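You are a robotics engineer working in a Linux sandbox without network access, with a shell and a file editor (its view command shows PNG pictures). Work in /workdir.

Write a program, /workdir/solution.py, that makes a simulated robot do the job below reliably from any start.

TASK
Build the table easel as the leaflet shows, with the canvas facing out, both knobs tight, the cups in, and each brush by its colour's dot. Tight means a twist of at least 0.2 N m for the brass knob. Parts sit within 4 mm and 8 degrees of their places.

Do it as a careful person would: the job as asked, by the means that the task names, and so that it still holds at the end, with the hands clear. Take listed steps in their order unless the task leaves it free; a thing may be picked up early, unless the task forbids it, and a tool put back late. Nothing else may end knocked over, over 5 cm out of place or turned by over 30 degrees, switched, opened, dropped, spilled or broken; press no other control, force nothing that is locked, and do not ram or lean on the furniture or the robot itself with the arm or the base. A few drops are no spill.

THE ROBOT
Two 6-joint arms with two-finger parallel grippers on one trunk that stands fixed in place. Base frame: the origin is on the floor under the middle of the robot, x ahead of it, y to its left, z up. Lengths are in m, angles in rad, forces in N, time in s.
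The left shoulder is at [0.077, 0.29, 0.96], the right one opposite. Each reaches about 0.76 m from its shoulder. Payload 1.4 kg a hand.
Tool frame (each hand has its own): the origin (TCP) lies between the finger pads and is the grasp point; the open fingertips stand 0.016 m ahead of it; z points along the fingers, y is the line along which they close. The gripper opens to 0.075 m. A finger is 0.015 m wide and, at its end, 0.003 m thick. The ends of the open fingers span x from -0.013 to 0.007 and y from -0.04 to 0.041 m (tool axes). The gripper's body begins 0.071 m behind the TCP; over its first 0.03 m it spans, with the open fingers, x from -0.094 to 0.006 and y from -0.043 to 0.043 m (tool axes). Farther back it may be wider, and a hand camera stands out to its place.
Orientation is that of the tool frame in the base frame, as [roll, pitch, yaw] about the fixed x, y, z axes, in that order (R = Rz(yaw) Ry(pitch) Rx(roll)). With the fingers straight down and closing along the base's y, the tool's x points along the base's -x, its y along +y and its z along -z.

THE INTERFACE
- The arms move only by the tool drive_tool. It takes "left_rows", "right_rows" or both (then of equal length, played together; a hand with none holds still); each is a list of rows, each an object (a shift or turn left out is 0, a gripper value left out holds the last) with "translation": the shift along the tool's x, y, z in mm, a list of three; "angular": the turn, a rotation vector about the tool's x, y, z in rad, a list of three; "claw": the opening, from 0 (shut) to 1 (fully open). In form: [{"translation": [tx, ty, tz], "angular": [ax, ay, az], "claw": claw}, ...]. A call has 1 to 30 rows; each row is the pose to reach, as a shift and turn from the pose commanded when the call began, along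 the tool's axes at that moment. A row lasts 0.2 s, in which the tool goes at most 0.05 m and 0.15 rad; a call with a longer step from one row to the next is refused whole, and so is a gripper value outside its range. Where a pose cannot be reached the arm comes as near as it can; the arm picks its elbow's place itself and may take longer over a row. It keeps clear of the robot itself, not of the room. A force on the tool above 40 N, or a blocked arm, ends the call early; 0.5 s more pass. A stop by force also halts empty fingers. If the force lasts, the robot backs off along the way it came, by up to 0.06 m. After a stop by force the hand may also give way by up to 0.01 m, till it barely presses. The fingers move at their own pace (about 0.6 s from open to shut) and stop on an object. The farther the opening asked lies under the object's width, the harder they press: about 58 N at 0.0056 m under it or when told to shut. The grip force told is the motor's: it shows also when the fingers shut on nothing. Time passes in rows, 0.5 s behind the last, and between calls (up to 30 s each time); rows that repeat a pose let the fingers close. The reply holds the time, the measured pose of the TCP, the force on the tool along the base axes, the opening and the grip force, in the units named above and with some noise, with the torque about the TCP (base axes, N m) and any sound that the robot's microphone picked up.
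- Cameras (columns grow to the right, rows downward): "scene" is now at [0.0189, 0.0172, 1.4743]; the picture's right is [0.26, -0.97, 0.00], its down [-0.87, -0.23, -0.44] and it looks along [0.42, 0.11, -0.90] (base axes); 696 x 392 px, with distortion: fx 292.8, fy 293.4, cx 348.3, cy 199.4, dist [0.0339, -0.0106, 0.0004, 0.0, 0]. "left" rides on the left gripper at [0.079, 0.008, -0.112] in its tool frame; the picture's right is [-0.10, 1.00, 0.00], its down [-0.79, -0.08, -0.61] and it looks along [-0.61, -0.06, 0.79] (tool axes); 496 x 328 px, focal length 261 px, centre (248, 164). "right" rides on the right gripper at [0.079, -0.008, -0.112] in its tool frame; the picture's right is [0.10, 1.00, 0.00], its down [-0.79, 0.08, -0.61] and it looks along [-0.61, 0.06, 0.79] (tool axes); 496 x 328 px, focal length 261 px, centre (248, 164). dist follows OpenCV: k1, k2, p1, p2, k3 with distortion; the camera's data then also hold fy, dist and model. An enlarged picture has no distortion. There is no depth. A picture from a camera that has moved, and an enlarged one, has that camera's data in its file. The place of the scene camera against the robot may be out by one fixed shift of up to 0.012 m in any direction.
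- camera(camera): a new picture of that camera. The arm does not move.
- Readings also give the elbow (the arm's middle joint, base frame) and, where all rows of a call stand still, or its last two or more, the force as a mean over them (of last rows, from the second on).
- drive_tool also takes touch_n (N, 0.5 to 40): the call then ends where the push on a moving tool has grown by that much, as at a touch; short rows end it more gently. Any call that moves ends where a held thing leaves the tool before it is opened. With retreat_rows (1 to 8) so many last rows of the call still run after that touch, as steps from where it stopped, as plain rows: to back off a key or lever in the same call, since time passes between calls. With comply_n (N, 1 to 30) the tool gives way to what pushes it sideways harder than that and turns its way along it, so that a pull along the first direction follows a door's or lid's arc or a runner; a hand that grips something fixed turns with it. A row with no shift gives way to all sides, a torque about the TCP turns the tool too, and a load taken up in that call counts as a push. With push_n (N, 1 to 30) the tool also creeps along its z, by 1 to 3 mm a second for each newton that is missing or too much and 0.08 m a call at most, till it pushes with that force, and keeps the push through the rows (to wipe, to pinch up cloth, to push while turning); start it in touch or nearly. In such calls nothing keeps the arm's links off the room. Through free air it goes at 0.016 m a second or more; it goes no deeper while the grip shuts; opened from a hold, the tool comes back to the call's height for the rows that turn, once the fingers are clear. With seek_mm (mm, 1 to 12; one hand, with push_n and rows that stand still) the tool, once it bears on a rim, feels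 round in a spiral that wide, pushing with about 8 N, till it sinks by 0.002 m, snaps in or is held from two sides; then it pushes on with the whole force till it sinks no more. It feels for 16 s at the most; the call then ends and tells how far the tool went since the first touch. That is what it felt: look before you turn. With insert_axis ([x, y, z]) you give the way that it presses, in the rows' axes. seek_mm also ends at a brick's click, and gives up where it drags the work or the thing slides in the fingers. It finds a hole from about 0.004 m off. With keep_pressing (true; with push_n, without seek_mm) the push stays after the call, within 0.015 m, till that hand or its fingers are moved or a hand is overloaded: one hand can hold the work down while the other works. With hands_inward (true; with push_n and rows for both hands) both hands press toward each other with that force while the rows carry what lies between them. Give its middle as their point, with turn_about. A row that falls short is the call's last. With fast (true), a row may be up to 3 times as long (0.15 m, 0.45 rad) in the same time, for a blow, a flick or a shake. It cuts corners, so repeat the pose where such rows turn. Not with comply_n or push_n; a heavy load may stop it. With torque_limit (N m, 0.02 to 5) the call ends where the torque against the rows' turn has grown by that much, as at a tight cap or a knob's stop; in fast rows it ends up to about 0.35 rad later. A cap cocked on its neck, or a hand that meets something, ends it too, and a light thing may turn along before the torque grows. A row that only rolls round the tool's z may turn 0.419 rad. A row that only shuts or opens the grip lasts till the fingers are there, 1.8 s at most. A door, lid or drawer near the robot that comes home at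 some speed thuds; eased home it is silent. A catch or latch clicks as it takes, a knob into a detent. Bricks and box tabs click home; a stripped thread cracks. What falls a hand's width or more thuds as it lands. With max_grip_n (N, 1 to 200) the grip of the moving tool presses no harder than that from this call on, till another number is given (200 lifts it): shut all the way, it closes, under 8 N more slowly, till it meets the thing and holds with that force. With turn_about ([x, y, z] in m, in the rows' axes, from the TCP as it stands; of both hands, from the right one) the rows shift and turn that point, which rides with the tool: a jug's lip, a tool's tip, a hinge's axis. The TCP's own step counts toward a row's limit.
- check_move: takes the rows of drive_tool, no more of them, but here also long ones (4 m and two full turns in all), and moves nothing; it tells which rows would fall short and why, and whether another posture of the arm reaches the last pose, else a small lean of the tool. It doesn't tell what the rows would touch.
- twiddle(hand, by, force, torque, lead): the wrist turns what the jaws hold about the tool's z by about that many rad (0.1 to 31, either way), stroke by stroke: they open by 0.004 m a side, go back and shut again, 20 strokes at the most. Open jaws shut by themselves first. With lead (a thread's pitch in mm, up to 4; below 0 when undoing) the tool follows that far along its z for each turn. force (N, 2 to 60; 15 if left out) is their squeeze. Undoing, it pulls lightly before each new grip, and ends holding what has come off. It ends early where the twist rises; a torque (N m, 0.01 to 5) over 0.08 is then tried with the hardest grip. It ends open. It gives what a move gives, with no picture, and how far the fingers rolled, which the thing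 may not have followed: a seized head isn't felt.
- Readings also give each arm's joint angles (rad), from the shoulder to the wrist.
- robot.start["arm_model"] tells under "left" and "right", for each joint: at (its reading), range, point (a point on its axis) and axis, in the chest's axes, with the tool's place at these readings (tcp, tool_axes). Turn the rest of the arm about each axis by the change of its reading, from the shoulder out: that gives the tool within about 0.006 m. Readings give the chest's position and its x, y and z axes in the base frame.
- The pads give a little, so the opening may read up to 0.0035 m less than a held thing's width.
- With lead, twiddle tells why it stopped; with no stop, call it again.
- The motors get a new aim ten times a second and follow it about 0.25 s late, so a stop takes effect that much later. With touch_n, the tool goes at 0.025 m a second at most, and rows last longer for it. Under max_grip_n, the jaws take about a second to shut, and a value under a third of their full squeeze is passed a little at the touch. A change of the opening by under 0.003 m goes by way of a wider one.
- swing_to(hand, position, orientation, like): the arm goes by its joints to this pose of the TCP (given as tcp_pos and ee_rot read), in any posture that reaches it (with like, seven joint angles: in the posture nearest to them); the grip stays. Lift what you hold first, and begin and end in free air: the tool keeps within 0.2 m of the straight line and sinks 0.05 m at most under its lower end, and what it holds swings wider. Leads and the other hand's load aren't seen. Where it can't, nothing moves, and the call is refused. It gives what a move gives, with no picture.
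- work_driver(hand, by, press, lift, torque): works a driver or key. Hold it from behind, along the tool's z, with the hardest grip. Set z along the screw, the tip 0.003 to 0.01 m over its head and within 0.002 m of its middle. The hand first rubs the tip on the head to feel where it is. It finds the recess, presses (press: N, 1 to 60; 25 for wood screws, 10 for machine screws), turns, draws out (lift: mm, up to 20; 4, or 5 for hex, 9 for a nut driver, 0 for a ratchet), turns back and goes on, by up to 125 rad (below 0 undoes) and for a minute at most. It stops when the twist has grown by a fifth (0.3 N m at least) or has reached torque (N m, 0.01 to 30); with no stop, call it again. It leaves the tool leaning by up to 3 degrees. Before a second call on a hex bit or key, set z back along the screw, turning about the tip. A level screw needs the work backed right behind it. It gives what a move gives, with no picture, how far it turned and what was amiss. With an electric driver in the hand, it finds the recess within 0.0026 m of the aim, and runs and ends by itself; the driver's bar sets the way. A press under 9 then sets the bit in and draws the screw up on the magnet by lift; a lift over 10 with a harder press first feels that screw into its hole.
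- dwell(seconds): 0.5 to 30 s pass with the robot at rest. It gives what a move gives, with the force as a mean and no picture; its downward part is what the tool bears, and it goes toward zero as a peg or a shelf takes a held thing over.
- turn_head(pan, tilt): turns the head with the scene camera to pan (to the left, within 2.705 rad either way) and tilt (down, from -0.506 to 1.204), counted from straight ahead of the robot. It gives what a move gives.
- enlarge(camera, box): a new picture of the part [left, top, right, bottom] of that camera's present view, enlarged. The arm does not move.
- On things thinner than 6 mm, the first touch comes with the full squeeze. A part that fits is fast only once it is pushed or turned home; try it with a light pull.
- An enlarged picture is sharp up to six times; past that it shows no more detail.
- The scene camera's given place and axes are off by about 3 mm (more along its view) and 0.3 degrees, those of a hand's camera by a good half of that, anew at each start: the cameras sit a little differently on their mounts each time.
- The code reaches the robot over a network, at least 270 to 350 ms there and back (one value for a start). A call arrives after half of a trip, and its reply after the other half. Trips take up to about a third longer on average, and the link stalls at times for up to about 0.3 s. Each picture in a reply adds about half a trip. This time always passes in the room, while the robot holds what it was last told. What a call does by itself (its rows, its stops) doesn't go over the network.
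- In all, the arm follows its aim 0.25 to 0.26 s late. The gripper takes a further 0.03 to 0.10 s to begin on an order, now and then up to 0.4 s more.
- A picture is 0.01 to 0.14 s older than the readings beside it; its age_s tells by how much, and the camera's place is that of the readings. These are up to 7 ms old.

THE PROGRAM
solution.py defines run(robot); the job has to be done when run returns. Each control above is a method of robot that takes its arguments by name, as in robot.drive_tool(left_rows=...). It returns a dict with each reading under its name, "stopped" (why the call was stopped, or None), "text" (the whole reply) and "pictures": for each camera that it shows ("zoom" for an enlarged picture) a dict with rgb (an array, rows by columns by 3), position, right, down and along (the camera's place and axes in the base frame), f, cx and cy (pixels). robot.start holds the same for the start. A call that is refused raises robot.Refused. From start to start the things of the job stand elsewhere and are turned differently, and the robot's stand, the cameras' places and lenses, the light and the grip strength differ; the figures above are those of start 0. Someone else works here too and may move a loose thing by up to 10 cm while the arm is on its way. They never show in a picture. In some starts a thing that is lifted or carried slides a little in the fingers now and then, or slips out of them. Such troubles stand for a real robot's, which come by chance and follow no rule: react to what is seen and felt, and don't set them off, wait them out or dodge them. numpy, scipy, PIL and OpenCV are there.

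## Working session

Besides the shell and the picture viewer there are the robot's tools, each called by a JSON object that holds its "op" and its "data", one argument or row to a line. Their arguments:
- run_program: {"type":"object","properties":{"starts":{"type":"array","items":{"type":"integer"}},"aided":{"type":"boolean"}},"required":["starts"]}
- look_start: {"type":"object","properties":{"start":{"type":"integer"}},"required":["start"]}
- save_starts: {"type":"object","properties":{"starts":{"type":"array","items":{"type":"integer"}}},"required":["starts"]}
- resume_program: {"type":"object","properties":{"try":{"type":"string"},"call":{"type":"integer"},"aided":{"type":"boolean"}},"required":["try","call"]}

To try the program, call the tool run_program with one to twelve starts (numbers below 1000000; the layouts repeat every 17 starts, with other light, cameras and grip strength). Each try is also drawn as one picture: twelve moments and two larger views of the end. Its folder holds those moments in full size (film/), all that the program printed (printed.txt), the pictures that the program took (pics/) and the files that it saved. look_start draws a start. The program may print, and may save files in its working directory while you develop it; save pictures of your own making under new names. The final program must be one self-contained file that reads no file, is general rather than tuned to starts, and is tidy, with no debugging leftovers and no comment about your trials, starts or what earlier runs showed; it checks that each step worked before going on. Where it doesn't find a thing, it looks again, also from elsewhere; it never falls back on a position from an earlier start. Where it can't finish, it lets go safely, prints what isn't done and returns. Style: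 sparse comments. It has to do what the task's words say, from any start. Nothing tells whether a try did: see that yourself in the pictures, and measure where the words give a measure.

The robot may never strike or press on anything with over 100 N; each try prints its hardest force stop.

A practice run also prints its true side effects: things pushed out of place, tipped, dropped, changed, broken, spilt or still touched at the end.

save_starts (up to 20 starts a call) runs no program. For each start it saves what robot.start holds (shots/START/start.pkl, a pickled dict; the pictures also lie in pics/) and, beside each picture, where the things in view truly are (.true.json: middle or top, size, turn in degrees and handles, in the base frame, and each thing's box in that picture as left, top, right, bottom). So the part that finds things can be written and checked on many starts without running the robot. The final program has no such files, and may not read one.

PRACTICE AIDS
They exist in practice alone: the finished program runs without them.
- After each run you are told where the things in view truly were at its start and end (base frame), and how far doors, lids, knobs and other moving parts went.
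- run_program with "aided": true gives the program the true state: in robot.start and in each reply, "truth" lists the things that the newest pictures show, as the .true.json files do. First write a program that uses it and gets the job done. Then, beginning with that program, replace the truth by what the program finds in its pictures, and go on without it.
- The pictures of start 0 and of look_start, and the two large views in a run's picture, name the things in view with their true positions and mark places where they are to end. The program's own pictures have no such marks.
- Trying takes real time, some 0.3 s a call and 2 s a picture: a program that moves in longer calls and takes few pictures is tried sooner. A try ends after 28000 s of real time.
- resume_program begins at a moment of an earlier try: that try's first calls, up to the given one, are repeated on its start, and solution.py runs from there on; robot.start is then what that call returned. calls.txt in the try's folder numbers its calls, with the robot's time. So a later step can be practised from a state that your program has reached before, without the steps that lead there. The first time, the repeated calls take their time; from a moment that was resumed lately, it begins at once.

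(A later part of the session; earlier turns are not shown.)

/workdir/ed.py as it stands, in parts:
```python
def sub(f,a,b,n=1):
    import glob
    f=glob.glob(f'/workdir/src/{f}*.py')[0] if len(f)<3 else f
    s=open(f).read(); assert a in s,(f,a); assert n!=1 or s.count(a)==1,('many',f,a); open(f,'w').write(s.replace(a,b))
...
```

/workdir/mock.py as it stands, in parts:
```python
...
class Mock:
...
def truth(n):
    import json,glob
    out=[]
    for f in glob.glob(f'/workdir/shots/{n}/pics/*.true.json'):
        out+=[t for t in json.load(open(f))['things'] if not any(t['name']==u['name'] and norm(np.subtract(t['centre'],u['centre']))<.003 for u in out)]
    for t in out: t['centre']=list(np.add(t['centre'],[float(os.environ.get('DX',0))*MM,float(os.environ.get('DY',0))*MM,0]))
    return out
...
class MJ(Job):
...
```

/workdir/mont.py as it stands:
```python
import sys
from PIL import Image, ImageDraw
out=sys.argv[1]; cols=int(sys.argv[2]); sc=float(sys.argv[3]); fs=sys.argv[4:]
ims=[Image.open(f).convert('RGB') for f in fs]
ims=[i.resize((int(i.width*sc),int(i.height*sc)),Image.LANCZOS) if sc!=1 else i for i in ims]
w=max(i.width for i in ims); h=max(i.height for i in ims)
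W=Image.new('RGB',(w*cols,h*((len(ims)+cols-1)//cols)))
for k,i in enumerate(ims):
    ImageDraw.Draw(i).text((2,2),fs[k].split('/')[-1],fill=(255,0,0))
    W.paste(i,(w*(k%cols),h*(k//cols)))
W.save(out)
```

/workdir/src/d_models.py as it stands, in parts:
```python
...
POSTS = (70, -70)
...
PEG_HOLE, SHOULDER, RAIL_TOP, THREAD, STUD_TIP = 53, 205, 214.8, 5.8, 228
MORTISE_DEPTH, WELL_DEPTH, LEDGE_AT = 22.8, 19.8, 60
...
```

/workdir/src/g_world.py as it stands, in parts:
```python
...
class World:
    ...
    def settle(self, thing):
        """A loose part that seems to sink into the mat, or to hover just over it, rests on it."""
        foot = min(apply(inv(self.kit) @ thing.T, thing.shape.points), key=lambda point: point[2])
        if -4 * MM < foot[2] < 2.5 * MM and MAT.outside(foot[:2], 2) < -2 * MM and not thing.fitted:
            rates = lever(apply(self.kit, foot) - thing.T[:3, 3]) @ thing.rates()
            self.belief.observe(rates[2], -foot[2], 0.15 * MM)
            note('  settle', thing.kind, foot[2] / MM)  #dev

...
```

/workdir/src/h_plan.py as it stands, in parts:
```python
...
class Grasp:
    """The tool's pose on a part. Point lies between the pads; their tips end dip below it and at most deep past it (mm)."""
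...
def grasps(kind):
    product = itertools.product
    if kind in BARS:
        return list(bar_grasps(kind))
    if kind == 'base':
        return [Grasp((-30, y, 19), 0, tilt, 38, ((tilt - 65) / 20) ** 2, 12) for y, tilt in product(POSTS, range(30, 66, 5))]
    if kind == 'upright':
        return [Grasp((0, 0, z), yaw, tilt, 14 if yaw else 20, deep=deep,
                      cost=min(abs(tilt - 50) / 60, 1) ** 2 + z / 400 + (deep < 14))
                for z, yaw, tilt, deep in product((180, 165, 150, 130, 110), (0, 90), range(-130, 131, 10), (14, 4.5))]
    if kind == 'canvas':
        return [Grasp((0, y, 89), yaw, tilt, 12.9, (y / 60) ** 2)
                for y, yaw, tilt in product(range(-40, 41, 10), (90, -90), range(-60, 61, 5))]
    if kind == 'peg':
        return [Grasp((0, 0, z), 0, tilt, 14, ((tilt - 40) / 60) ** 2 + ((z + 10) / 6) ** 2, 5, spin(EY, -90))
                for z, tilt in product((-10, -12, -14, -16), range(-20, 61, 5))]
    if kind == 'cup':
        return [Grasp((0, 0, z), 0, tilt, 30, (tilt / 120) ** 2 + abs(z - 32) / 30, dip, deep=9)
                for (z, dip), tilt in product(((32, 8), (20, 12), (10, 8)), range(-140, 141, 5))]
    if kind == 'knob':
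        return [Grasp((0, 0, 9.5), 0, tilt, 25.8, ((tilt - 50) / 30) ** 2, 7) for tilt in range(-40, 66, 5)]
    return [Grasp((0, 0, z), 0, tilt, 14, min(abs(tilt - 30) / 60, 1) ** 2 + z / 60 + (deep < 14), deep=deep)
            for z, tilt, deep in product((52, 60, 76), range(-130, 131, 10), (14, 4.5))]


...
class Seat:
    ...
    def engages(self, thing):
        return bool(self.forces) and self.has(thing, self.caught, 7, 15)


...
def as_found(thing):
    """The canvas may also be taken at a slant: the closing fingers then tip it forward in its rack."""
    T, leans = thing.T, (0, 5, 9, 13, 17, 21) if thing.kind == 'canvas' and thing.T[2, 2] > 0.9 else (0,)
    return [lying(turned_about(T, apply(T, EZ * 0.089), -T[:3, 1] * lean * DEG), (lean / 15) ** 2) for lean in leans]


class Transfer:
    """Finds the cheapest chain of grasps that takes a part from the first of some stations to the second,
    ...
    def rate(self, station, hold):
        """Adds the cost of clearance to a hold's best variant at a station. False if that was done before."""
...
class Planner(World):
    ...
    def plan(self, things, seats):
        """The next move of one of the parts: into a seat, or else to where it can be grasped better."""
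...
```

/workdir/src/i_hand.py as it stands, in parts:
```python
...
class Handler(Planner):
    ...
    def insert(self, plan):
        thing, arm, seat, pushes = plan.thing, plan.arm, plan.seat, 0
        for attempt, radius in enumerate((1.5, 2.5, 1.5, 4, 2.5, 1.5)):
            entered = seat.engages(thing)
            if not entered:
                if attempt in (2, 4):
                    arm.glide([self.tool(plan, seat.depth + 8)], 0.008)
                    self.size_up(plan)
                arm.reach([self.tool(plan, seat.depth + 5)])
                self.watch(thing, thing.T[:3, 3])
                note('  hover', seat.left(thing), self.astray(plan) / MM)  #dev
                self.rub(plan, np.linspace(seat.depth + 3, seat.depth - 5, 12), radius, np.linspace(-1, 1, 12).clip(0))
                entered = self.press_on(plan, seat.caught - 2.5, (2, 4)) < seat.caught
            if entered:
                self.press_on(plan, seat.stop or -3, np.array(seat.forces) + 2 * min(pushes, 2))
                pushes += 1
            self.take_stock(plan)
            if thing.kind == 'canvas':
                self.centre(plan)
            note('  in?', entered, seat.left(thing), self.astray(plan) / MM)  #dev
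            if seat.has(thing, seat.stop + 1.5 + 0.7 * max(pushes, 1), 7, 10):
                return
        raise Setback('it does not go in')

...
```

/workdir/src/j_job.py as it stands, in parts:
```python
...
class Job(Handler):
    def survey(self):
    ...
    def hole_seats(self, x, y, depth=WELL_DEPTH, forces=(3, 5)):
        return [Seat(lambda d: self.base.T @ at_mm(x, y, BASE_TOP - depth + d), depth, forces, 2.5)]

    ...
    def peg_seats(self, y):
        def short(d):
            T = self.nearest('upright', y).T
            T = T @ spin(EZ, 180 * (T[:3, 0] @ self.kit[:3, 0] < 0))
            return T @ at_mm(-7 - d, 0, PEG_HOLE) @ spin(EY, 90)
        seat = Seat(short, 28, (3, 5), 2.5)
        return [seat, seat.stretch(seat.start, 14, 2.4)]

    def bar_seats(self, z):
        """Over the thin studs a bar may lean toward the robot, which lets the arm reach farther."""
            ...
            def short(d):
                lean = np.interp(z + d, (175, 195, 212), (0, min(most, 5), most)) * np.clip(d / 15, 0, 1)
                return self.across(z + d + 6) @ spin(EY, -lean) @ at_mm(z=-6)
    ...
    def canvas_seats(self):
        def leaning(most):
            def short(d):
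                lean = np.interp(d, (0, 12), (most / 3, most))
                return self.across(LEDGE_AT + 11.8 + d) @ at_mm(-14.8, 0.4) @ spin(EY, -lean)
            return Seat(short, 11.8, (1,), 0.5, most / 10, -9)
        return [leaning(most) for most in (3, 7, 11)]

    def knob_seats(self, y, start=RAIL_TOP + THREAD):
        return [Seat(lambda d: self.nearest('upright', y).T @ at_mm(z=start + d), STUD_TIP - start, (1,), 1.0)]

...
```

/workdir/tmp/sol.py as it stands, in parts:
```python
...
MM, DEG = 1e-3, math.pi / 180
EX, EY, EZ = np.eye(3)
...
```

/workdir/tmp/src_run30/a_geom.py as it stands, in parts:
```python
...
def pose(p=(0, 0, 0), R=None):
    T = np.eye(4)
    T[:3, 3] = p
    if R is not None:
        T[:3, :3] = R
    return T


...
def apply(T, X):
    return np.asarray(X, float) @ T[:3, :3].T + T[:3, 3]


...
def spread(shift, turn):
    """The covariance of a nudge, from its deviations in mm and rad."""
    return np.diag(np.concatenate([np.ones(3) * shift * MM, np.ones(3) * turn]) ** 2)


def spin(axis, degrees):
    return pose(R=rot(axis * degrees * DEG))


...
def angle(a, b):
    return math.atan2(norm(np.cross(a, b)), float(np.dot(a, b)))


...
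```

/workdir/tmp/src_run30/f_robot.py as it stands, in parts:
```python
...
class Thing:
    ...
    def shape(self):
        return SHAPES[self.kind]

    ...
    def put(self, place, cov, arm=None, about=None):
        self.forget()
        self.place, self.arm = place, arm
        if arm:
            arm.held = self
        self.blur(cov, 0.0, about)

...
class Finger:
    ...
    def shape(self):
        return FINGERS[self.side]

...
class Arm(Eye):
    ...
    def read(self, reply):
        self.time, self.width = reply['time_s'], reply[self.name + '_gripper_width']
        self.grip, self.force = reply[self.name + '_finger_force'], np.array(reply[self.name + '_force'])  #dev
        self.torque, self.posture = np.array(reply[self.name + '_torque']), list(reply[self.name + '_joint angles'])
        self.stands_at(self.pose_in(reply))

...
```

View /workdir/tmp/m.png

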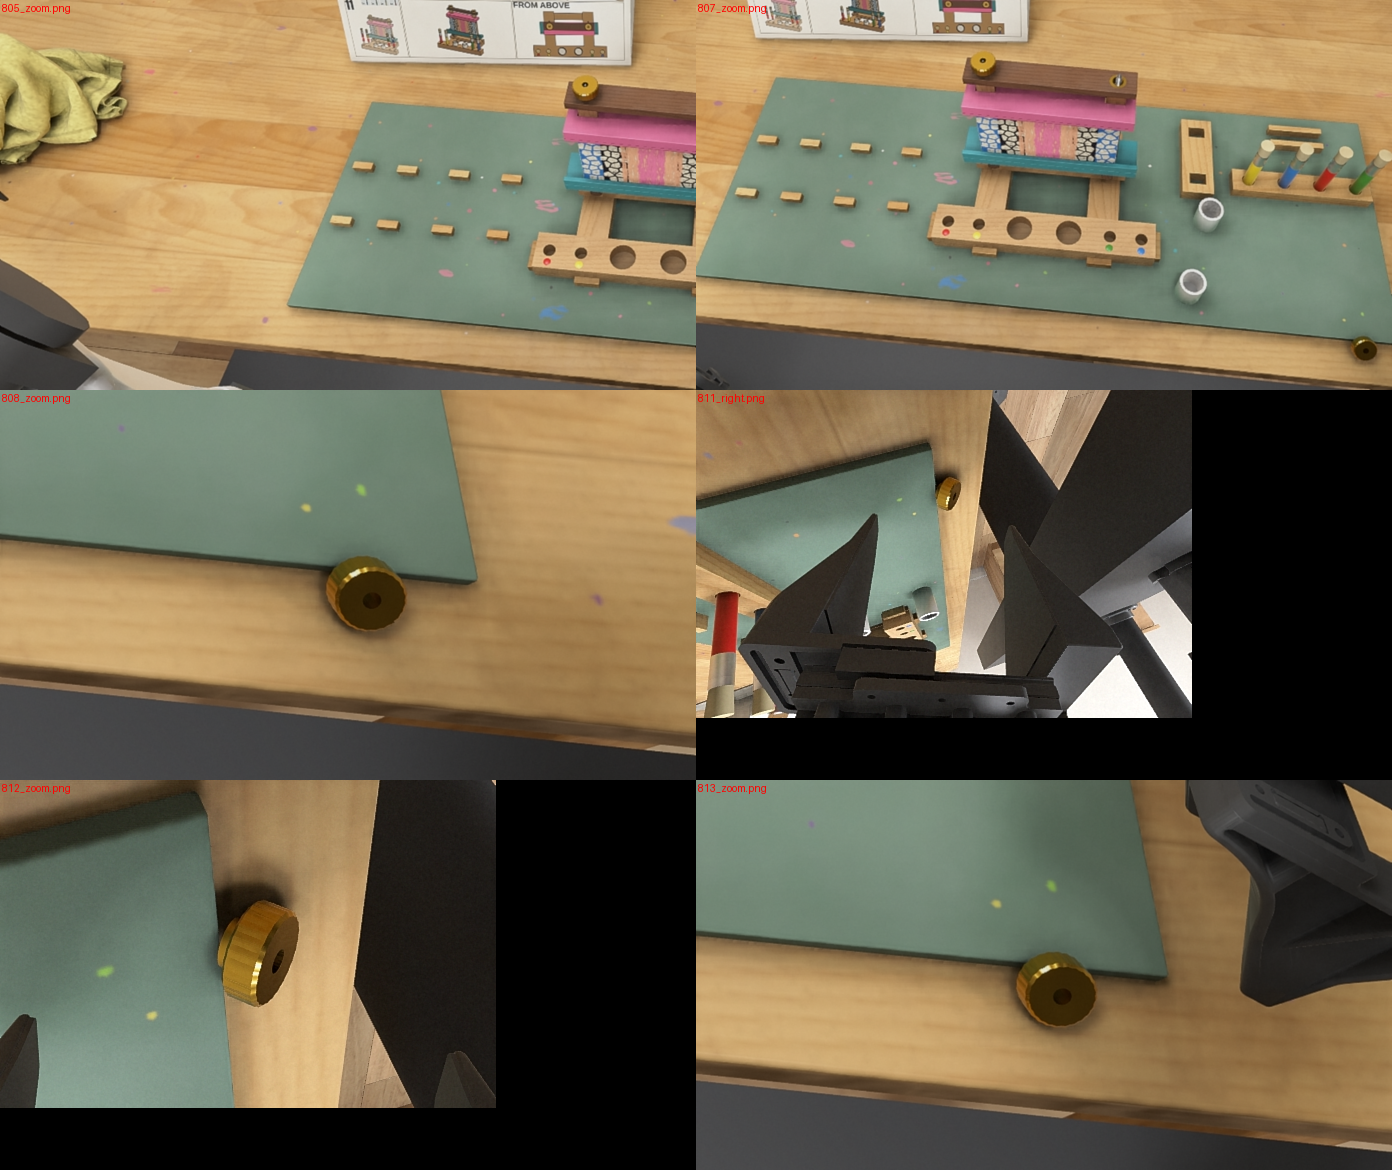

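```bash
cd /workdir; cat mock.py; sed -n 85,95p src/d_models.py; grep -n -i "RACK\|FIXTURE\|def obstacles" src/*.py | head -20; sed -n 1,58p src/i_hand.py
```

```text
"""kinematic dry run without pictures: python mock.py layouts..."""
from harness import *
import traceback,io
WEIGHTS.update({k:0 for k in SHAPES}); Arm.FRICTION=Arm.FRICTION*0
class Mock:
    Refused=type('Refused',(Exception,),{})
    def __init__(s,n):
        s.start=pickle.load(open(f'/workdir/shots/{n}/start.pkl','rb')); s.n=0; s.t=0; s.pics=0; s.r={k:v for k,v in s.start.items() if k!='pictures'}; s.r['stopped']=None
        s.c={h:pose(s.r[h+'_tcp_pos'],from_rpy(s.r[h+'_ee_rot'])) for h in('left','right')}
    def rep(s):
        s.n+=1; s.t+=.9; s.r['time_s']=s.t
        for h,T in s.c.items(): s.r[h+'_tcp_pos']=T[:3,3].copy(); s.r[h+'_ee_rot']=to_rpy(T[:3,:3])
        return dict(s.r)
    def check_move(s,**kw):
        h=list(kw)[0][:-5]; a=s.job.arms[h=='right']; assert len(kw[h+'_rows'])<=30; s.n+=1; s.t+=.45
        for r in kw[h+'_rows']:
            q=a.chain.solve(s.c[h]@pose(np.array(r['translation'])*MM,rot(r['angular'])))
            if clearance(a.body(q,a.width),[(TRUNK,a.mount)],.01)<0: return {'text':'would fall short'}
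        return {'text':''}
    def swing_to(s,hand,position,orientation,like=None): s.c[hand]=pose(position,from_rpy(orientation)); return s.rep()
    def turn_head(s,**k): return s.rep()
    dwell=turn_head
    def drive_tool(s,**kw):
        for a in s.job.arms:
            h=a.name; rows=kw.get(h+'_rows')
            if not rows: continue
            C=s.c[h]; s.t+=.2*len(rows); assert len(rows)<=30
            for r in rows:
                T=C@pose(np.array(r['translation'])*MM,rot(r['angular'])); d=gap(T,s.c[h]); s.c[h]=T
                assert norm(d[:3])<=.05 and norm(d[3:])<=.15,d
                if a.chain.slack(a.chain.solve(T))<-0.02: note('MOCK unreachable',a.chain.slack(a.chain.solve(T)))
                if 'claw' in r: s.r[h+'_gripper_width']=r['claw']*.075 or s.w; s.r[h+'_finger_force']=0 if r['claw'] else 44
        return s.rep()
    def camera(s,camera,box=None):
        s.n+=1; s.t+=.5; s.pics+=1; p=dict(s.start['pictures'][camera]); p['dist']=None
        for a in s.job.arms:
            if a.name==camera: T=s.c[camera]@a.lens; p.update(position=T[:3,3],right=T[:3,0],down=T[:3,1],along=T[:3,2])
        return {'pictures':{camera:p,'zoom':p}}
    enlarge=camera
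def truth(n):
    import json,glob
    out=[]
    for f in glob.glob(f'/workdir/shots/{n}/pics/*.true.json'):
        out+=[t for t in json.load(open(f))['things'] if not any(t['name']==u['name'] and norm(np.subtract(t['centre'],u['centre']))<.003 for u in out)]
    for t in out: t['centre']=list(np.add(t['centre'],[float(os.environ.get('DX',0))*MM,float(os.environ.get('DY',0))*MM,0]))
    return out
HT=[]
class MJ(Job):
    def find_kit(s,v):
        b=[t for t in s.tr if t['name']=='bottom brace'][0]['centre']; s.kit=pose([b[0]+.03,b[1]-.19,.749]); s.base.put(s.kit,spread(.1,.001)); return True
    def orient(s,*a,**k): return True
    def keep_up(s): s.head.picture(); return []
    def read_dots(s): return dict(zip(BRUSH_COLOURS,BRUSH_HOLES))
    def follow(s,t,*a,**k):
        p=getattr(s,'last',None)
        if p and t is p.thing and not t.arm and not t.fitted and norm(t.T[:3,3]-p.seat.short(0)[:3,3])<.02: t.place=p.seat.short(max(p.seat.stop-2,0))@p.twin
        s.belief.cov*=0
        return True
    def seize(s,p): s.robot.w=p.grasp.width; s.last=None; r=Job.seize(s,p); s.last=p; s.out.append(f"{p.thing.kind[:3]}:{p.arm.name[0]}{p.cost:.1f}{'' if p.seat.forces else '>'}{'~'*bool(p.seat.stop)}"); return r
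    def route(s,arm,ends,room):
        p=Job.route(s,arm,ends,room)
        z=[arm.tool(a+(b-a)*u)[2,3]-s.kit[2,3] for a,b in zip(p,p[1:]) for u in np.linspace(0,1,8)]
        if arm.held: HT.append((max(z)-max(z[0],z[-1]))/MM)
        return p
    def rub(s,p,m,*a,**k): return Job.rub(s,p,np.maximum(m,1),*a[:1])
    def relax(s,p,f): return Job.relax(s,p,0.)
    def widest_sweep(s,k): r=Job.widest_sweep(s,k); s.robot.w=.025; s.knob=k; s.out.append(f'turn:{r[0].name[0]}{r[2][0]}..{r[2][-1]}/{angle(r[1][:3,2],-EZ)/DEG:.0f}'); s.robot.r[r[0].name+'_torque']=[0,0,.33]; return r
    def find(s,thing,views,hints=(),verify=None):
        for t in s.tr:
            k=KIND.get(t['name'],t['name'].split()[0])
            if k==thing.kind:
                s.tr.remove(t); R=(spin(EZ,t['yaw']+90)@spin(EY,t['tilt']))[:3,:3]; X=thing.shape.points@R.T
                T=pose(np.array(t['centre'])-(X.min(0)+X.max(0))/2,R); break
        else: T=s.kit@at_mm(-120,-395,0)
        thing.put(T,spread(.1,.001)); return True
def dry(n,verbose=False):
    r=Mock(n); j=r.job=MJ(r); j.tr=truth(n); f=io.StringIO(); devlog.HOOK.update(n=lambda:r.n,file=f); j.survey(); out=j.out=[]
    for name,action in j.steps():
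        t0=time.time()
        try:
            for _ in range(4):
                if action(): break
            else: raise Setback('loop')
            if time.time()-t0>12: out.append(f'({time.time()-t0:.0f}s)')
        except Setback as e:
            out.append(f'{name}:FAIL {e}({time.time()-t0:.0f}s)')
            if verbose: traceback.print_exc()
            break
    else: j.withdraw()
    print(n,j.kit[:2,3],*out,f'calls {r.n} pics {r.pics} t {r.t:.0f} cpu {time.process_time():.0f} over',np.array(HT).round().astype(int)); HT.clear()
    L=[l for l in f.getvalue().splitlines() if ('route' in l and int(l.split()[-1])>120) or any(k in l for k in('MOCK','NO WAY','OFF')+(('PLAN','route') if verbose else ()))]
    if L: print('\n'.join(L[:60 if verbose else 4]))
if __name__=='__main__':
    for n in sys.argv[1:]: dry(int(n),len(sys.argv)==2)


def knob_shape():
    s = Shape().lathe([(12.9, 5), (12.9, 13), (12, 14)], rims=(0, 2)).lathe([(8, 0), (8, 5)], rims=(0,))
    for p in circle(16):
        s.spot((8 * p + EZ * 14) * MM, EZ, 'brass')
        s.spot((10.5 * p + EZ * 5) * MM, -EZ, 'brass')
        s.spot((12.9 * p + EZ * 9) * MM, p, 'brass')
    return s.ring((0, 0, 14), 3.2).ring((0, 0, 0), 3.2, -EZ).done()


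src/d_models.py:119:RACKS = [Shape().box((-19.7, 89.8), span(39.8, -190), (0, 19.6)).done(),
src/g_world.py:13:SLOTS = {  # where the racks hold parts upright
src/g_world.py:43:        room = [(s, self.kit, -0.3 * MM) for s in PROPS + RACKS if s is not but]
src/g_world.py:56:    def weigh(self, views, things, fixtures=(), tries=1500):
src/g_world.py:64:            sights += [Sight(v, s, self.kit, 0 * L[:6], rows[v.eye], *self.blockers(v.eye, s)) for s in fixtures]
src/g_world.py:80:        fixtures = [s for s in PROPS + RACKS if self.in_view(view, s, self.kit)] + [MAT]
src/g_world.py:82:            fit = self.weigh([view], marks, fixtures, tries)
src/g_world.py:191:                    fit = Fit([Sight(view, s, kit, moves, 0 * moves) for s in [MAT, self.base.shape] + RACKS], 4000)
src/g_world.py:243:        racked = T[2, 2] > 0.9 and thing.shape.high[2] > 0.09
src/g_world.py:244:        below = [(s, self.kit) for s in [MAT] + ([] if racked else [self.base.shape] + PROPS + RACKS)]
src/g_world.py:284:        """Looks for a part at some given poses, as in its rack."""
src/h_plan.py:104:    """The canvas may also be taken at a slant: the closing fingers then tip it forward in its rack."""
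src/h_plan.py:196:    def obstacles(self, arm, but=None):
src/h_plan.py:198:        return ([(s, self.kit) for s in [TABLE, LEAFLET, MAT] + PROPS + RACKS] + [(TRUNK, arm.mount)]
src/i_hand.py:198:        racked = thing.kind in SLOTS and thing.T[2, 2] > 0.9
src/i_hand.py:199:        origin = Seat(lying(thing.T).short, 18, (2,) if racked else (), 1.5)
from h_plan import *  #dev


# ---------------------------------------------------------------- handling a part

class Handler(Planner):
    def approach(self, thing, arm, G, jaws, offset, fast=True):
        """Brings the open fingers round a part, guided by the hand's camera. A loose part may have gone."""
        self.park(self.other(arm))
        self.travel(arm, shifted(thing.T @ G, offset), jaws)
        for share in (1, 0.6, 0.6):
            if share < 1:
                arm.glide([shifted(thing.T @ G, offset * share)])
            before = inv(arm.H) @ thing.T @ G
            thing.blur(spread((1.5, 1.5, 0.3), (0.005, 0.005, 0.02)))
            view = arm.picture()
            seen = self.look([view], thing, 0.6)
            if not (seen or fast):
                was, close = thing.T, self.head.picture(apply(thing.T, thing.shape.points))
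                above = self.reconsider(thing, [view, close]) or self.follow(thing, [close], least=0.55)
                if not above and False in (seen, above):
                    thing.forget()
                if thing.place is None or norm(gap(thing.T, was) / np.repeat([10 * MM, 0.15], 3)) > 1:
                    raise Setback('it does not lie as it did')
            if seen and norm(gap(inv(arm.H) @ thing.T @ G, before)[:3]) < 2.5 * MM:
                break
        arm.reach([shifted(thing.T @ G, offset * share) for share in (0.6, 0.3, 0.16, 0.08, 0.03, 0)])

    def seize(self, plan):
        thing, arm, G = plan.thing, plan.arm, plan.turn @ plan.grasp.G
        self.approach(thing, arm, G, *plan.approach, thing.fitted or plan.seat.engages(thing))
        x, _, z, _, turn, _ = gap(inv(thing.T @ G) @ arm.H, np.eye(4))
        arm.set_jaws(0)
        note('gripped', arm.width / MM, plan.grasp.width / MM, arm.grip, arm.force)  #dev
        if abs(arm.width - plan.grasp.width + MM) > (4 if thing.kind in BARS else 2) * MM:
            arm.set_jaws(plan.approach[0])
            arm.glide([shifted(arm.H, plan.approach[1])], 0.008)
            if not thing.fitted:
                thing.forget()
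            raise Setback('the grasp missed')
        thing.put(inv(plan.grasp.G @ pose([x, 0, z], rot(EY * turn))), spread((1.5, 0.6, 1.5), (0.015, 0.05, 0.015)), arm)

    def lift(self, plan):
        arm, low = plan.arm, plan.arm.H
        high = shifted(low, EZ * 0.035)
        for _ in range(2):
            arm.glide([high], 0.006)
            note('  lift', gap(arm.H, high) / MM)  #dev
            if arm.H[2, 3] > high[2, 3] - 0.011:
                return
            arm.glide([nudged(low, np.append(rot(EZ * k)[0] * 3 + EZ * 3 * k, EZ * 30 * math.sin(k)) * MM) for k in range(14)])
        arm.glide([low], 0.006)
        self.let_go(plan)
        raise Setback('it is stuck')

    def watch(self, thing, spot, loose=1.0):
        """Measures a held part against the easel with all cameras that see it."""
        views = [thing.arm.picture(), self.head.picture([spot, thing.middle], max(thing.shape.high[1], 0.03))]
```

```bash
cd /workdir; grep -n "def stages" -A62 src/h_plan.py; cat > tmp/k316.py <<'EOF'
import sys; sys.path.insert(0,'/workdir')
from mock import *
import h_plan
mode,tilt,hd=sys.argv[1],float(sys.argv[2]),float(sys.argv[3])
old=h_plan.grasps
def new(kind):
    if kind=='knob':
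        return [Grasp((0, 0, 9.5), 0, tilt, 25.8, min(abs(tilt - 50) / 30, 3) ** 2 + 4 * (tilt > 65), 7) for tilt in range(-90, 111, 5)]
    return old(kind)
if mode=='new': h_plan.grasps=new
r=Mock(10); j=r.job=MJ(r); j.tr=truth(10); f=io.StringIO(); devlog.HOOK.update(n=lambda:r.n,file=f); j.survey(); j.out=[]
ups=[t for t in j.things if t.kind=='upright']
for t,y in zip(ups,POSTS): t.put(j.hole_seats(0,y,MORTISE_DEPTH)[0].short(0),spread(.1,.001)); t.fitted=True
for t,y in zip([t for t in j.things if t.kind=='peg'],POSTS): t.put(j.peg_seats(y)[0].short(0),spread(.1,.001)); t.fitted=True
S={'brace':j.bar_seats(MORTISE_DEPTH),'ledge':j.bar_seats(LEDGE_AT),'canvas':j.canvas_seats(),'clamp':j.bar_seats(LEDGE_AT+111.6),'rail':j.bar_seats(SHOULDER)}
for t in j.things:
    if t.kind in S: t.put(S[t.kind][0].short(0),spread(.1,.001)); t.fitted=True
a,b=[t for t in j.things if t.kind=='knob']
a.put(j.knob_seats(POSTS[0])[0].short(0),spread(.1,.001)); a.fitted=True
R=(spin(EZ,hd)@spin(EY,tilt))[:3,:3]; X=b.shape.points@R.T
T=pose(np.array([.232,-.325,.751])-(X.min(0)+X.max(0))/2,R); b.put(T,spread(.1,.001))
t0=time.time()
try:
    p=j.plan([b],j.knob_seats(POSTS[1])); print(mode,tilt,hd,'ok',p.arm.name,p.cost,p.seat.forces,'tilt',angle(p.grasp.G[:3,2],-EZ)/DEG,p.seat.short(0)[:3,2:].T.round(3).tolist(),time.time()-t0)
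except Setback as e: print(mode,tilt,hd,e,time.time()-t0,'low',apply(T,b.shape.points)[:,2].min())
EOF
(for a in "old 38 200" "new 38 200" "old 28 200" "new 45 200"; do timeout 40 ./py tmp/k316.py $a & done; wait)
```

```text
376:    def stages(self, thing):
377-        """Free places where the part could be put down: on the mat, and for a bar across the base."""
378-        obstacles = [(s, T) for s, T in self.obstacles(self.arms[0], thing) if s not in (MAT, TABLE)]
379-        spots = list(itertools.product(range(-160, 60, 15), range(-400, 401, 25), range(0, 360, 15)))
380-        usual, others = RESTS.get(thing.kind, ([], []))
381-        seats = []
382-        for x, turn in itertools.product((-34, -40, -46) * (thing.kind in BARS), (0, 180)):
383-            T = self.base.T @ at_mm(x, 0, BASE_TOP) @ spin(EZ, turn) @ resting(thing.kind, usual[0])
384-            if clearance([(thing.shape, T)], [(t.shape, t.T) for t in self.known()[1:] if t is not thing], 0.01) > 7 * MM:
385-                seats.append([lying(T)])
386-        for degrees in others + usual[:1] * (thing.kind not in SLOTS):
387-            rest, count = resting(thing.kind, degrees), len(seats) + 250
388-            for x, y, yaw in np.random.default_rng(0).permutation(spots):
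389-                T = at_mm(x, y) @ spin(EZ, yaw) @ rest
390-                if len(seats) < count and MAT.outside(apply(T, thing.shape.points)[:, :2], 2).max() < -8 * MM:
391-                    room = clearance([(thing.shape, self.kit @ T)], obstacles, 0.04)
392-                    if room > 0.014:
393-                        seats.append([lying(self.kit @ T, (1 - room / 0.04) ** 2)])
394-        return seats
395-
396-    def cheapest(self, things, seats):
397-        transfers = [Transfer(self, thing, [as_found(thing), seats]) for thing in things]
398-        best = min(filter(None, (transfer.leg(0, 1) for transfer in transfers)), key=lambda leg: leg.cost, default=None)
399-        for transfer in transfers * (best is None or bool(best.cost > 5)):
400-            transfer.extend(self.stages(transfer.thing))
401-            first = transfer.detour(best.cost - 1 if best else np.inf)
402-            if first:
403-                return first
404-        return best
405-
406-    def plan(self, things, seats):
407-        """The next move of one of the parts: into a seat, or else to where it can be grasped better."""
408-        for thing in things:
409-            self.settle(thing)
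410-        for self.leeway in (0.0, 2.5 * MM):
411-            best = self.cheapest(things, seats)
412-            if best:
413-                return best
414-        for thing in things:
415-            if not thing.fitted:
416-                thing.forget()
417-        raise Setback('no grasp serves')
```

```bash
cd /workdir; sed -n 322,375p src/h_plan.py; sed -n 238,262p src/g_world.py; python - <<'EOF'
s=open('tmp/k316.py').read()
s=s[:s.index('t0=time.time()')]+'''
t0=time.time(); j.settle(b); j.leeway=2.5*MM
tr=Transfer(j,b,[as_found(b),j.knob_seats(POSTS[1])]); out=[]
for h,(arm,g) in enumerate(tr.holds):
    reach=tr.least[0,h]
    while tr.least[0,h]<np.inf and time.time()-t0<18 and tr.rate(0,h): pass
    if reach<np.inf: out.append(f"{arm.name[0]}{math.degrees(math.atan2(g.G[0,2],-g.G[2,2])):.0f}:{reach:.1f}/{tr.least[0,h]:.1f}/{tr.least[1,h]:.1f}")
print(mode,tilt,hd,round(time.time()-t0),' '.join(out),flush=True)
'''
open('tmp/k316b.py','w').write(s)
EOF
(for a in "new 38 200" "new 28 200" "new 48 200" "new 38 170"; do timeout 30 ./py tmp/k316b.py $a & done; wait)
```

```text
        return arm.mount @ pose([0.2, 0.58 * arm.side, 1.03], tool_axes(arm.side * 1.1, 0.4))

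    def view_from_hand(self, arm, targets, busy=(), unlike=None, distances=(0.22, 0.27, 0.34), dips=(20, 30, 40, 50, 65)):
        """Brings a free hand's camera to where it sees the points, from another side than unlike does."""
        targets = np.atleast_2d(targets)
        middle, options = targets.mean(0), []
        first = unit((self.head.camera[:3, 3] if unlike is None else unlike) - middle)
        for yaw, dip, roll, distance in itertools.product(range(0, 360, 15), dips, (0, 25, -25), distances):
            along = rot(EZ * yaw * DEG) @ rot(EY * dip * DEG) @ rot(EX * roll * DEG)
            C = pose(middle - along[:, 0] * distance, along[:, [1, 2, 0]]) @ spin(EX, -14)
            H = C @ inv(arm.lens)
            cost = 4 * distance + abs(roll) / 100 + 3 * max(0, 0.9 - angle(-along[:, 0], first))
            options.append((cost + norm(H[:3, 3] - arm.H[:3, 3]), H, C[:3, 3]))
        joints = arm.joints(np.array([H for _, H, _ in options]))
        obstacles = self.obstacles(arm) + list(busy)
        blockers = self.blockers(arm)[0] + [(s, T, 5 * MM) for s, T in busy]
        for k in sorted(np.flatnonzero(arm.slack(joints) > 0.1), key=lambda k: options[k][0]):
            _, H, eye = options[k]
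            X = targets + unit(eye - targets) * 0.02
            if unhidden(eye, X, blockers).all() and self.room(arm, joints[k], OPENING, obstacles, 0.04) > 0.03:
                self.travel(arm, H, OPENING)
                return True
        return False

    def strain(self, arm, poses):
        """A cost for being near the ends of the arm's reach, over the last axis of an array of poses."""
        q = arm.joints(poses)
        slack = arm.slack(q).min(-1)
        cost = 2 * np.maximum(0, 1 - slack / 0.18) ** 2 + 0.08 * (q[..., 4:] ** 2).sum(-1).mean(-1)
        return np.where(slack > 0.025, cost, np.inf)

    def crowding(self, arm, poses, width, obstacles, forced=False):
        least = 8 * MM
        for q in arm.joints(np.array(poses)):
            least = self.room(arm, q, width, obstacles, least)
            if least < 0.5 * MM - self.leeway and not forced:
                return np.inf
        return 1.5 * (1 - least / (8 * MM)) ** 2

    def way_out(self, arm, H, width, obstacles, forced=False):
        """The cost, opening and offset with which the open hand best comes to or leaves a pose."""
        best, back = (np.inf, None, None), -H[:3, 2]
        for extra, cost in ((16, 0.0), (10, 0.15), (6, 0.5)):
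            jaws = min(width + extra * MM, OPENING)
            here = self.crowding(arm, [H], jaws, obstacles, forced)
            for k, way in enumerate((back, unit(back + EZ), EZ)):
                poses = np.array([shifted(H, way * d) for d in (0, 0.012, 0.025, 0.04)])
                total = cost + 0.05 * k + min(self.strain(arm, poses), 3 if forced else np.inf)
                if total + here < best[0]:
                    later = self.crowding(arm, poses[1:], jaws, obstacles, forced)
                    total += max(here, later) + 0.3 * later
                    best = min(best, (total, jaws, way * 0.04), key=lambda option: option[0])
        return best

                chosen.append(T)
        return [self.set_down(thing, T, eye) for T in chosen]

    def set_down(self, thing, T, eye):
        """Slides a pose along the line of sight onto the lowest level at which the part has room."""
        racked = T[2, 2] > 0.9 and thing.shape.high[2] > 0.09
        below = [(s, self.kit) for s in [MAT] + ([] if racked else [self.base.shape] + PROPS + RACKS)]
        ray = apply(T, thing.shape.middle) - eye
        foot = apply(T, thing.shape.points)[:, 2].min() - self.kit[2, 3]
        for level in (-MAT_THICK, 0, REST_HEIGHT + thing.shape.low[2] / MM, REST_HEIGHT, 19, BASE_TOP):
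            lower = shifted(T, ray * (level * MM - foot) / ray[2])
            if clearance([(thing.shape, shifted(lower, EZ * up)) for up in (0, 0.005, 0.01)], below, 0) > -2 * MM:
                break
        return lower

    def vacant(self, thing, T):
        """Whether a pose is on the table and is not that of another part."""
        middle = apply(T, thing.shape.middle)
        return TABLE.outside(apply(inv(self.kit), middle)[:2], 2) < -0.015 and all(
            norm(t.middle - middle) > 0.012 for t in self.known()[1:] if t is not thing)

    def best_pose(self, thing, poses, view):
        """Fits the part from each pose; gives the poses that are borne out, the best first."""
        fits = []
        for T in poses:
new 48.0 200.0 2 l-75:1.3/inf/0.9 l-70:1.3/4.5/0.8 l-65:1.4/4.5/0.8 l-60:1.8/5.0/0.8 l45:1.3/inf/0.5 l50:0.7/inf/0.5 l55:0.7/inf/0.5 l60:0.7/inf/0.5 l65:0.7/inf/0.5 l70:0.7/inf/0.5 l75:0.7/inf/0.5 l80:1.3/inf/0.5 l110:0.8/inf/inf r-85:0.3/inf/1.8 r-80:0.3/inf/0.9 r-75:0.3/inf/0.8 r-70:0.3/1.8/0.8 r-65:0.3/1.5/0.7 r-60:0.3/1.3/0.7 r-55:0.3/1.2/0.7 r-50:0.3/1.0/0.7 r-45:0.3/1.6/0.7 r-40:0.3/inf/0.7 r-35:0.3/inf/0.7 r-30:0.3/inf/0.8 r-25:0.3/inf/1.3 r-20:0.3/inf/2.1 r-15:0.3/inf/inf r-10:0.3/inf/inf r-5:0.5/inf/inf r0:1.6/inf/inf r35:2.1/inf/0.5
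new 38.0 200.0 2 l-70:1.4/inf/0.8 l-65:1.5/inf/0.8 l-60:1.9/4.8/0.8 l45:0.9/inf/0.5 l50:0.7/inf/0.5 l55:0.7/inf/0.5 l60:0.7/inf/0.5 l65:0.7/inf/0.5 l70:0.7/inf/0.5 l75:0.7/inf/0.5 l80:0.7/inf/0.5 l95:0.8/inf/0.5 l100:0.8/inf/1.5 l105:0.8/inf/inf l110:0.8/inf/inf r-75:0.3/inf/0.8 r-70:0.3/inf/0.8 r-65:0.3/2.5/0.7 r-60:0.3/1.6/0.7 r-55:0.3/1.5/0.7 r-50:0.3/1.4/0.7 r-45:0.3/1.3/0.7 r-40:0.3/1.2/0.7 r-35:0.3/1.3/0.7 r-30:0.3/inf/0.8 r-25:0.3/inf/1.3 r-20:0.3/inf/2.1 r-15:0.3/inf/inf r-10:0.3/inf/inf r-5:0.4/inf/inf r0:1.5/inf/inf r45:2.2/inf/0.5
new 38.0 170.0 3 l-50:1.0/inf/0.8 l-45:1.0/inf/0.8 l-40:1.0/inf/0.8 l-35:1.2/inf/0.8 l-30:1.4/inf/0.8 l-25:1.7/inf/1.2 l-20:2.2/inf/1.4 l25:1.4/inf/0.5 l30:0.7/inf/0.5 l35:0.7/inf/0.5 l40:0.7/inf/0.5 l45:0.7/inf/0.5 l50:0.7/inf/0.5 l55:0.7/inf/0.5 l60:0.7/inf/0.5 l65:0.7/inf/0.5 l70:0.8/inf/0.5 l75:0.8/inf/0.5 l80:0.8/inf/0.5 r-75:0.3/inf/0.8 r-70:0.3/inf/0.8 r-65:0.3/2.2/0.7 r-60:0.3/1.6/0.7 r-55:0.3/1.5/0.7 r-50:0.3/1.4/0.7 r-45:0.3/1.3/0.7 r-40:0.3/1.3/0.7 r-35:0.3/inf/0.7 r-30:0.3/inf/0.8 r-25:0.3/inf/1.3 r-20:0.3/inf/2.1 r-15:0.9/inf/inf
new 28.0 200.0 3 l-60:2.2/inf/0.8 l45:0.7/inf/0.5 l50:0.7/inf/0.5 l55:0.7/inf/0.5 l60:0.7/inf/0.5 l65:0.7/inf/0.5 l70:0.7/inf/0.5 l75:0.7/3.6/0.5 l80:0.7/inf/0.5 l85:0.7/inf/0.5 l90:0.7/inf/0.5 l95:0.8/inf/0.5 l100:0.8/inf/1.5 l105:0.8/inf/inf l110:0.8/inf/inf r-65:0.3/inf/0.7 r-60:0.3/inf/0.7 r-55:0.3/1.5/0.7 r-50:0.3/1.4/0.7 r-45:0.3/1.3/0.7 r-40:0.3/1.3/0.7 r-35:0.3/1.2/0.7 r-30:0.3/1.2/0.8 r-25:0.3/1.1/1.3 r-20:0.3/inf/2.1 r-15:0.3/inf/inf r-10:0.3/inf/inf r-5:0.3/inf/inf r0:0.6/inf/inf r25:2.0/inf/0.5 r30:1.9/inf/0.5 r40:1.6/inf/0.5
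```

```bash
cd /workdir; python - <<'EOF'
from ed import sub
sub('src/h_plan.py',"for tilt in range(-40, 66, 5)]","for tilt in range(-80, 66, 5)]")
sub('src/i_hand.py',"""        for attempt, radius in enumerate((1.5, 2.5, 1.5, 4, 2.5, 1.5)):
            entered = seat.engages(thing)
""","""        may_perch = thing.kind == 'knob'  # with its rim on the stud a knob stands only a little too high
        for attempt, radius in enumerate((1.5, 2.5, 1.5, 4, 2.5, 1.5)):
            entered = seat.engages(thing) and not may_perch
""")
sub('src/i_hand.py',"seat.stop + 1.5 + 0.7 * max(pushes, 1), 7, 10)","seat.stop + (0.7 if may_perch else 1.5) + 0.7 * max(pushes, 1), 7, 10)")
EOF
python build.py; diff tmp/solution_32.py solution.py; python -c "import solution; print(len(solution.grasps('knob')))"
```

```text
2515 lines
1594c1594
<         return [Grasp((0, 0, 9.5), 0, tilt, 25.8, ((tilt - 50) / 30) ** 2, 7) for tilt in range(-40, 66, 5)]
---
>         return [Grasp((0, 0, 9.5), 0, tilt, 25.8, ((tilt - 50) / 30) ** 2, 7) for tilt in range(-80, 66, 5)]
2105a2106
>         may_perch = thing.kind == 'knob'  # with its rim on the stud a knob stands only a little too high
2107c2108
<             entered = seat.engages(thing)
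---
>             entered = seat.engages(thing) and not may_perch
2122c2123
<             if seat.has(thing, seat.stop + 1.5 + 0.7 * max(pushes, 1), 7, 10):
---
>             if seat.has(thing, seat.stop + (0.7 if may_perch else 1.5) + 0.7 * max(pushes, 1), 7, 10):
30
```

```bash
cd /workdir; cp solution.py tmp/solution_33.py; (timeout 400 ./py tmp/k316.py old 48 200 > tmp/k316_full.txt 2>&1 &) ; echo started
```

```text
started
```

{"op": "run_program", "data": {
  "starts": [317,329,333]
}}

```text
start 317: the program ran to its end; ended at 1747 s after 832 calls; force stops 0; side effects: none; picture: runs/035_start317/film.png
truly, at the start (base frame, m): easel upright middle [0.59, -0.09, 0.863], turned -90.0 degrees; ledge peg middle [0.394, -0.12, 0.756], turned -90.0 degrees; easel upright middle [0.52, -0.09, 0.863], turned -90.0 degrees; ledge peg middle [0.394, -0.18, 0.756], turned -90.0 degrees; bottom brace middle [0.49, 0.29, 0.765], turned 0.0 degrees; canvas ledge middle [0.49, 0.354, 0.771], turned 0.0 degrees; canvas clamp middle [0.49, 0.437, 0.761], turned -180.0 degrees; top rail middle [0.49, 0.49, 0.764], turned 0.0 degrees; painted canvas middle [0.6, -0.225, 0.799], turned -90.0 degrees; dipping cup middle [0.405, -0.066, 0.769], turned 8.0 degrees; dipping cup middle [0.452, -0.141, 0.769], turned -86.0 degrees; red stencil brush middle [0.525, -0.245, 0.802], turned -90.0 degrees; yellow stencil brush middle [0.525, -0.155, 0.802], turned -90.0 degrees; green stencil brush middle [0.525, -0.29, 0.802], turned -90.0 degrees; blue stencil brush middle [0.525, -0.2, 0.802], turned -90.0 degrees; brass knob middle [0.368, -0.24, 0.756], turned -65.0 degrees
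truly, at the end (base frame, m): easel upright middle [0.519, 0.03, 0.868], turned -91.0 degrees; ledge peg middle [0.515, 0.03, 0.807], turned -86.0 degrees; easel upright middle [0.519, 0.169, 0.868], turned -90.0 degrees; ledge peg middle [0.515, 0.169, 0.807], turned -87.0 degrees; bottom brace middle [0.52, 0.099, 0.783], turned -90.0 degrees; canvas ledge middle [0.513, 0.1, 0.825], turned -90.0 degrees; canvas clamp middle [0.513, 0.099, 0.929], turned -90.0 degrees; top rail middle [0.519, 0.1, 0.964], turned -90.0 degrees; painted canvas middle [0.504, 0.099, 0.876], turned -90.0 degrees; dipping cup middle [0.427, 0.13, 0.777], turned 53.0 degrees; dipping cup middle [0.427, 0.069, 0.777], turned -55.0 degrees; red stencil brush middle [0.427, 0.217, 0.81], turned -30.0 degrees; yellow stencil brush middle [0.427, 0.179, 0.81], turned 0.0 degrees; green stencil brush middle [0.426, 0.019, 0.81], turned -60.0 degrees; blue stencil brush middle [0.426, -0.019, 0.81], turned -45.0 degrees; brass knob middle [0.519, 0.169, 0.976], turned -70.0 degrees
The left knob holds against 0.45 N m.
The right knob holds against 0.72 N m.
All steps are done.

start 329: the program ran to its end; ended at 2543 s after 1165 calls; force stops 0; side effects: none; picture: runs/035_start329/film.png
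truly, at the start (base frame, m): easel upright middle [0.44, -0.04, 0.863], turned -90.0 degrees; ledge peg middle [0.244, -0.07, 0.756], turned -90.0 degrees; easel upright middle [0.37, -0.04, 0.863], turned -90.0 degrees; ledge peg middle [0.244, -0.13, 0.756], turned -90.0 degrees; bottom brace middle [0.34, 0.34, 0.765], turned 0.0 degrees; canvas ledge middle [0.34, 0.404, 0.771], turned 0.0 degrees; canvas clamp middle [0.34, 0.487, 0.761], turned -180.0 degrees; top rail middle [0.34, 0.54, 0.764], turned 0.0 degrees; painted canvas middle [0.45, -0.175, 0.799], turned -90.0 degrees; dipping cup middle [0.3, -0.065, 0.769], turned -90.0 degrees; dipping cup middle [0.3, -0.127, 0.769], turned -90.0 degrees; red stencil brush middle [0.375, -0.195, 0.802], turned -90.0 degrees; yellow stencil brush middle [0.375, -0.105, 0.802], turned -90.0 degrees; green stencil brush middle [0.375, -0.24, 0.802], turned -90.0 degrees; blue stencil brush middle [0.375, -0.15, 0.802], turned -90.0 degrees; brass knob middle [0.215, -0.219, 0.756], turned -99.0 degrees
truly, at the end (base frame, m): easel upright middle [0.369, 0.078, 0.868], turned -90.0 degrees; ledge peg middle [0.367, 0.218, 0.807], turned -94.0 degrees; easel upright middle [0.369, 0.218, 0.868], turned -90.0 degrees; ledge peg middle [0.364, 0.078, 0.807], turned 88.0 degrees; bottom brace middle [0.37, 0.148, 0.783], turned -90.0 degrees; canvas ledge middle [0.363, 0.147, 0.825], turned -90.0 degrees; canvas clamp middle [0.362, 0.148, 0.929], turned -90.0 degrees; top rail middle [0.368, 0.148, 0.964], turned -90.0 degrees; painted canvas middle [0.354, 0.146, 0.876], turned -90.0 degrees; dipping cup middle [0.3, -0.066, 0.769], turned -90.0 degrees; dipping cup middle [0.3, -0.128, 0.769], turned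 -90.0 degrees; red stencil brush middle [0.375, -0.196, 0.802], turned -90.0 degrees; yellow stencil brush middle [0.375, -0.106, 0.802], turned -90.0 degrees; green stencil brush middle [0.375, -0.241, 0.802], turned -90.0 degrees; blue stencil brush middle [0.375, -0.151, 0.802], turned -90.0 degrees; brass knob middle [0.368, 0.077, 0.976], turned -25.0 degrees
left knob: stopped in row 8 (left hand): the held thing left the tool; the commanded pose is now the measured one
The left knob holds against 0.49 N m.
right knob tight: it does not come tight
right knob tight: it does not come tight
Not done: right knob tight, left cup, right cup, red brush, yellow brush, green brush, blue brush, last look

start 333: the program ran to its end; ended at 2017 s after 942 calls; force stops 0; side effects: none; picture: runs/035_start333/film.png
truly, at the start (base frame, m): easel upright middle [0.49, -0.14, 0.863], turned -90.0 degrees; ledge peg middle [0.294, -0.17, 0.756], turned -90.0 degrees; easel upright middle [0.42, -0.14, 0.863], turned -90.0 degrees; ledge peg middle [0.294, -0.23, 0.756], turned -90.0 degrees; bottom brace middle [0.39, 0.24, 0.765], turned 0.0 degrees; canvas ledge middle [0.39, 0.304, 0.771], turned 0.0 degrees; canvas clamp middle [0.39, 0.387, 0.761], turned -180.0 degrees; top rail middle [0.39, 0.44, 0.764], turned 0.0 degrees; painted canvas middle [0.5, -0.275, 0.799], turned -90.0 degrees; dipping cup middle [0.276, -0.127, 0.769], turned 174.0 degrees; dipping cup middle [0.369, -0.151, 0.769], turned -156.0 degrees; red stencil brush middle [0.425, -0.295, 0.802], turned -90.0 degrees; yellow stencil brush middle [0.425, -0.205, 0.802], turned -90.0 degrees; green stencil brush middle [0.425, -0.34, 0.802], turned -90.0 degrees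; blue stencil brush middle [0.425, -0.25, 0.802], turned -90.0 degrees; brass knob middle [0.29, -0.286, 0.756], turned 125.0 degrees
truly, at the end (base frame, m): easel upright middle [0.42, -0.02, 0.868], turned -90.0 degrees; ledge peg middle [0.415, -0.02, 0.807], turned -86.0 degrees; easel upright middle [0.42, 0.119, 0.868], turned -90.0 degrees; ledge peg middle [0.416, 0.12, 0.807], turned -93.0 degrees; bottom brace middle [0.42, 0.05, 0.783], turned -90.0 degrees; canvas ledge middle [0.413, 0.05, 0.825], turned -90.0 degrees; canvas clamp middle [0.413, 0.05, 0.929], turned -90.0 degrees; top rail middle [0.419, 0.049, 0.964], turned -90.0 degrees; painted canvas middle [0.405, 0.05, 0.876], turned -90.0 degrees; dipping cup middle [0.327, 0.02, 0.777], turned -170.0 degrees; dipping cup middle [0.327, 0.08, 0.777], turned -95.0 degrees; red stencil brush middle [0.328, 0.168, 0.81], turned -29.0 degrees; yellow stencil brush middle [0.328, 0.131, 0.81], turned 1.0 degrees; green stencil brush middle [0.327, -0.03, 0.81], turned -59.0 degrees; blue stencil brush middle [0.327, -0.068, 0.81], turned -44.0 degrees; brass knob middle [0.42, 0.119, 0.976], turned 98.0 degrees
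The left knob holds against 0.68 N m.
The right knob holds against 0.78 N m.
All steps are done.
```

```bash
cd /workdir; cmp solution.py tmp/solution_33.py && echo same; cat tmp/k316_full.txt; python mont.py tmp/m.png 2 1 $(for s in 034_start318 034_start322 034_start325 035_start317 035_start333 035_start329; do ls runs/$s/pics/*_zoom.png | sort -t/ -k4 -n | tail -1; done) $(ls runs/035_start329/pics/*t.png | sort -t/ -k4 -n | tail -2)
```

```text
same
old 48.0 200.0 ok right 12.780110222311169 (1,) tilt 50.0 [[0.0, 0.0, 1.0], [0.42, -0.02, 0.975]] 15.375239372253418
```

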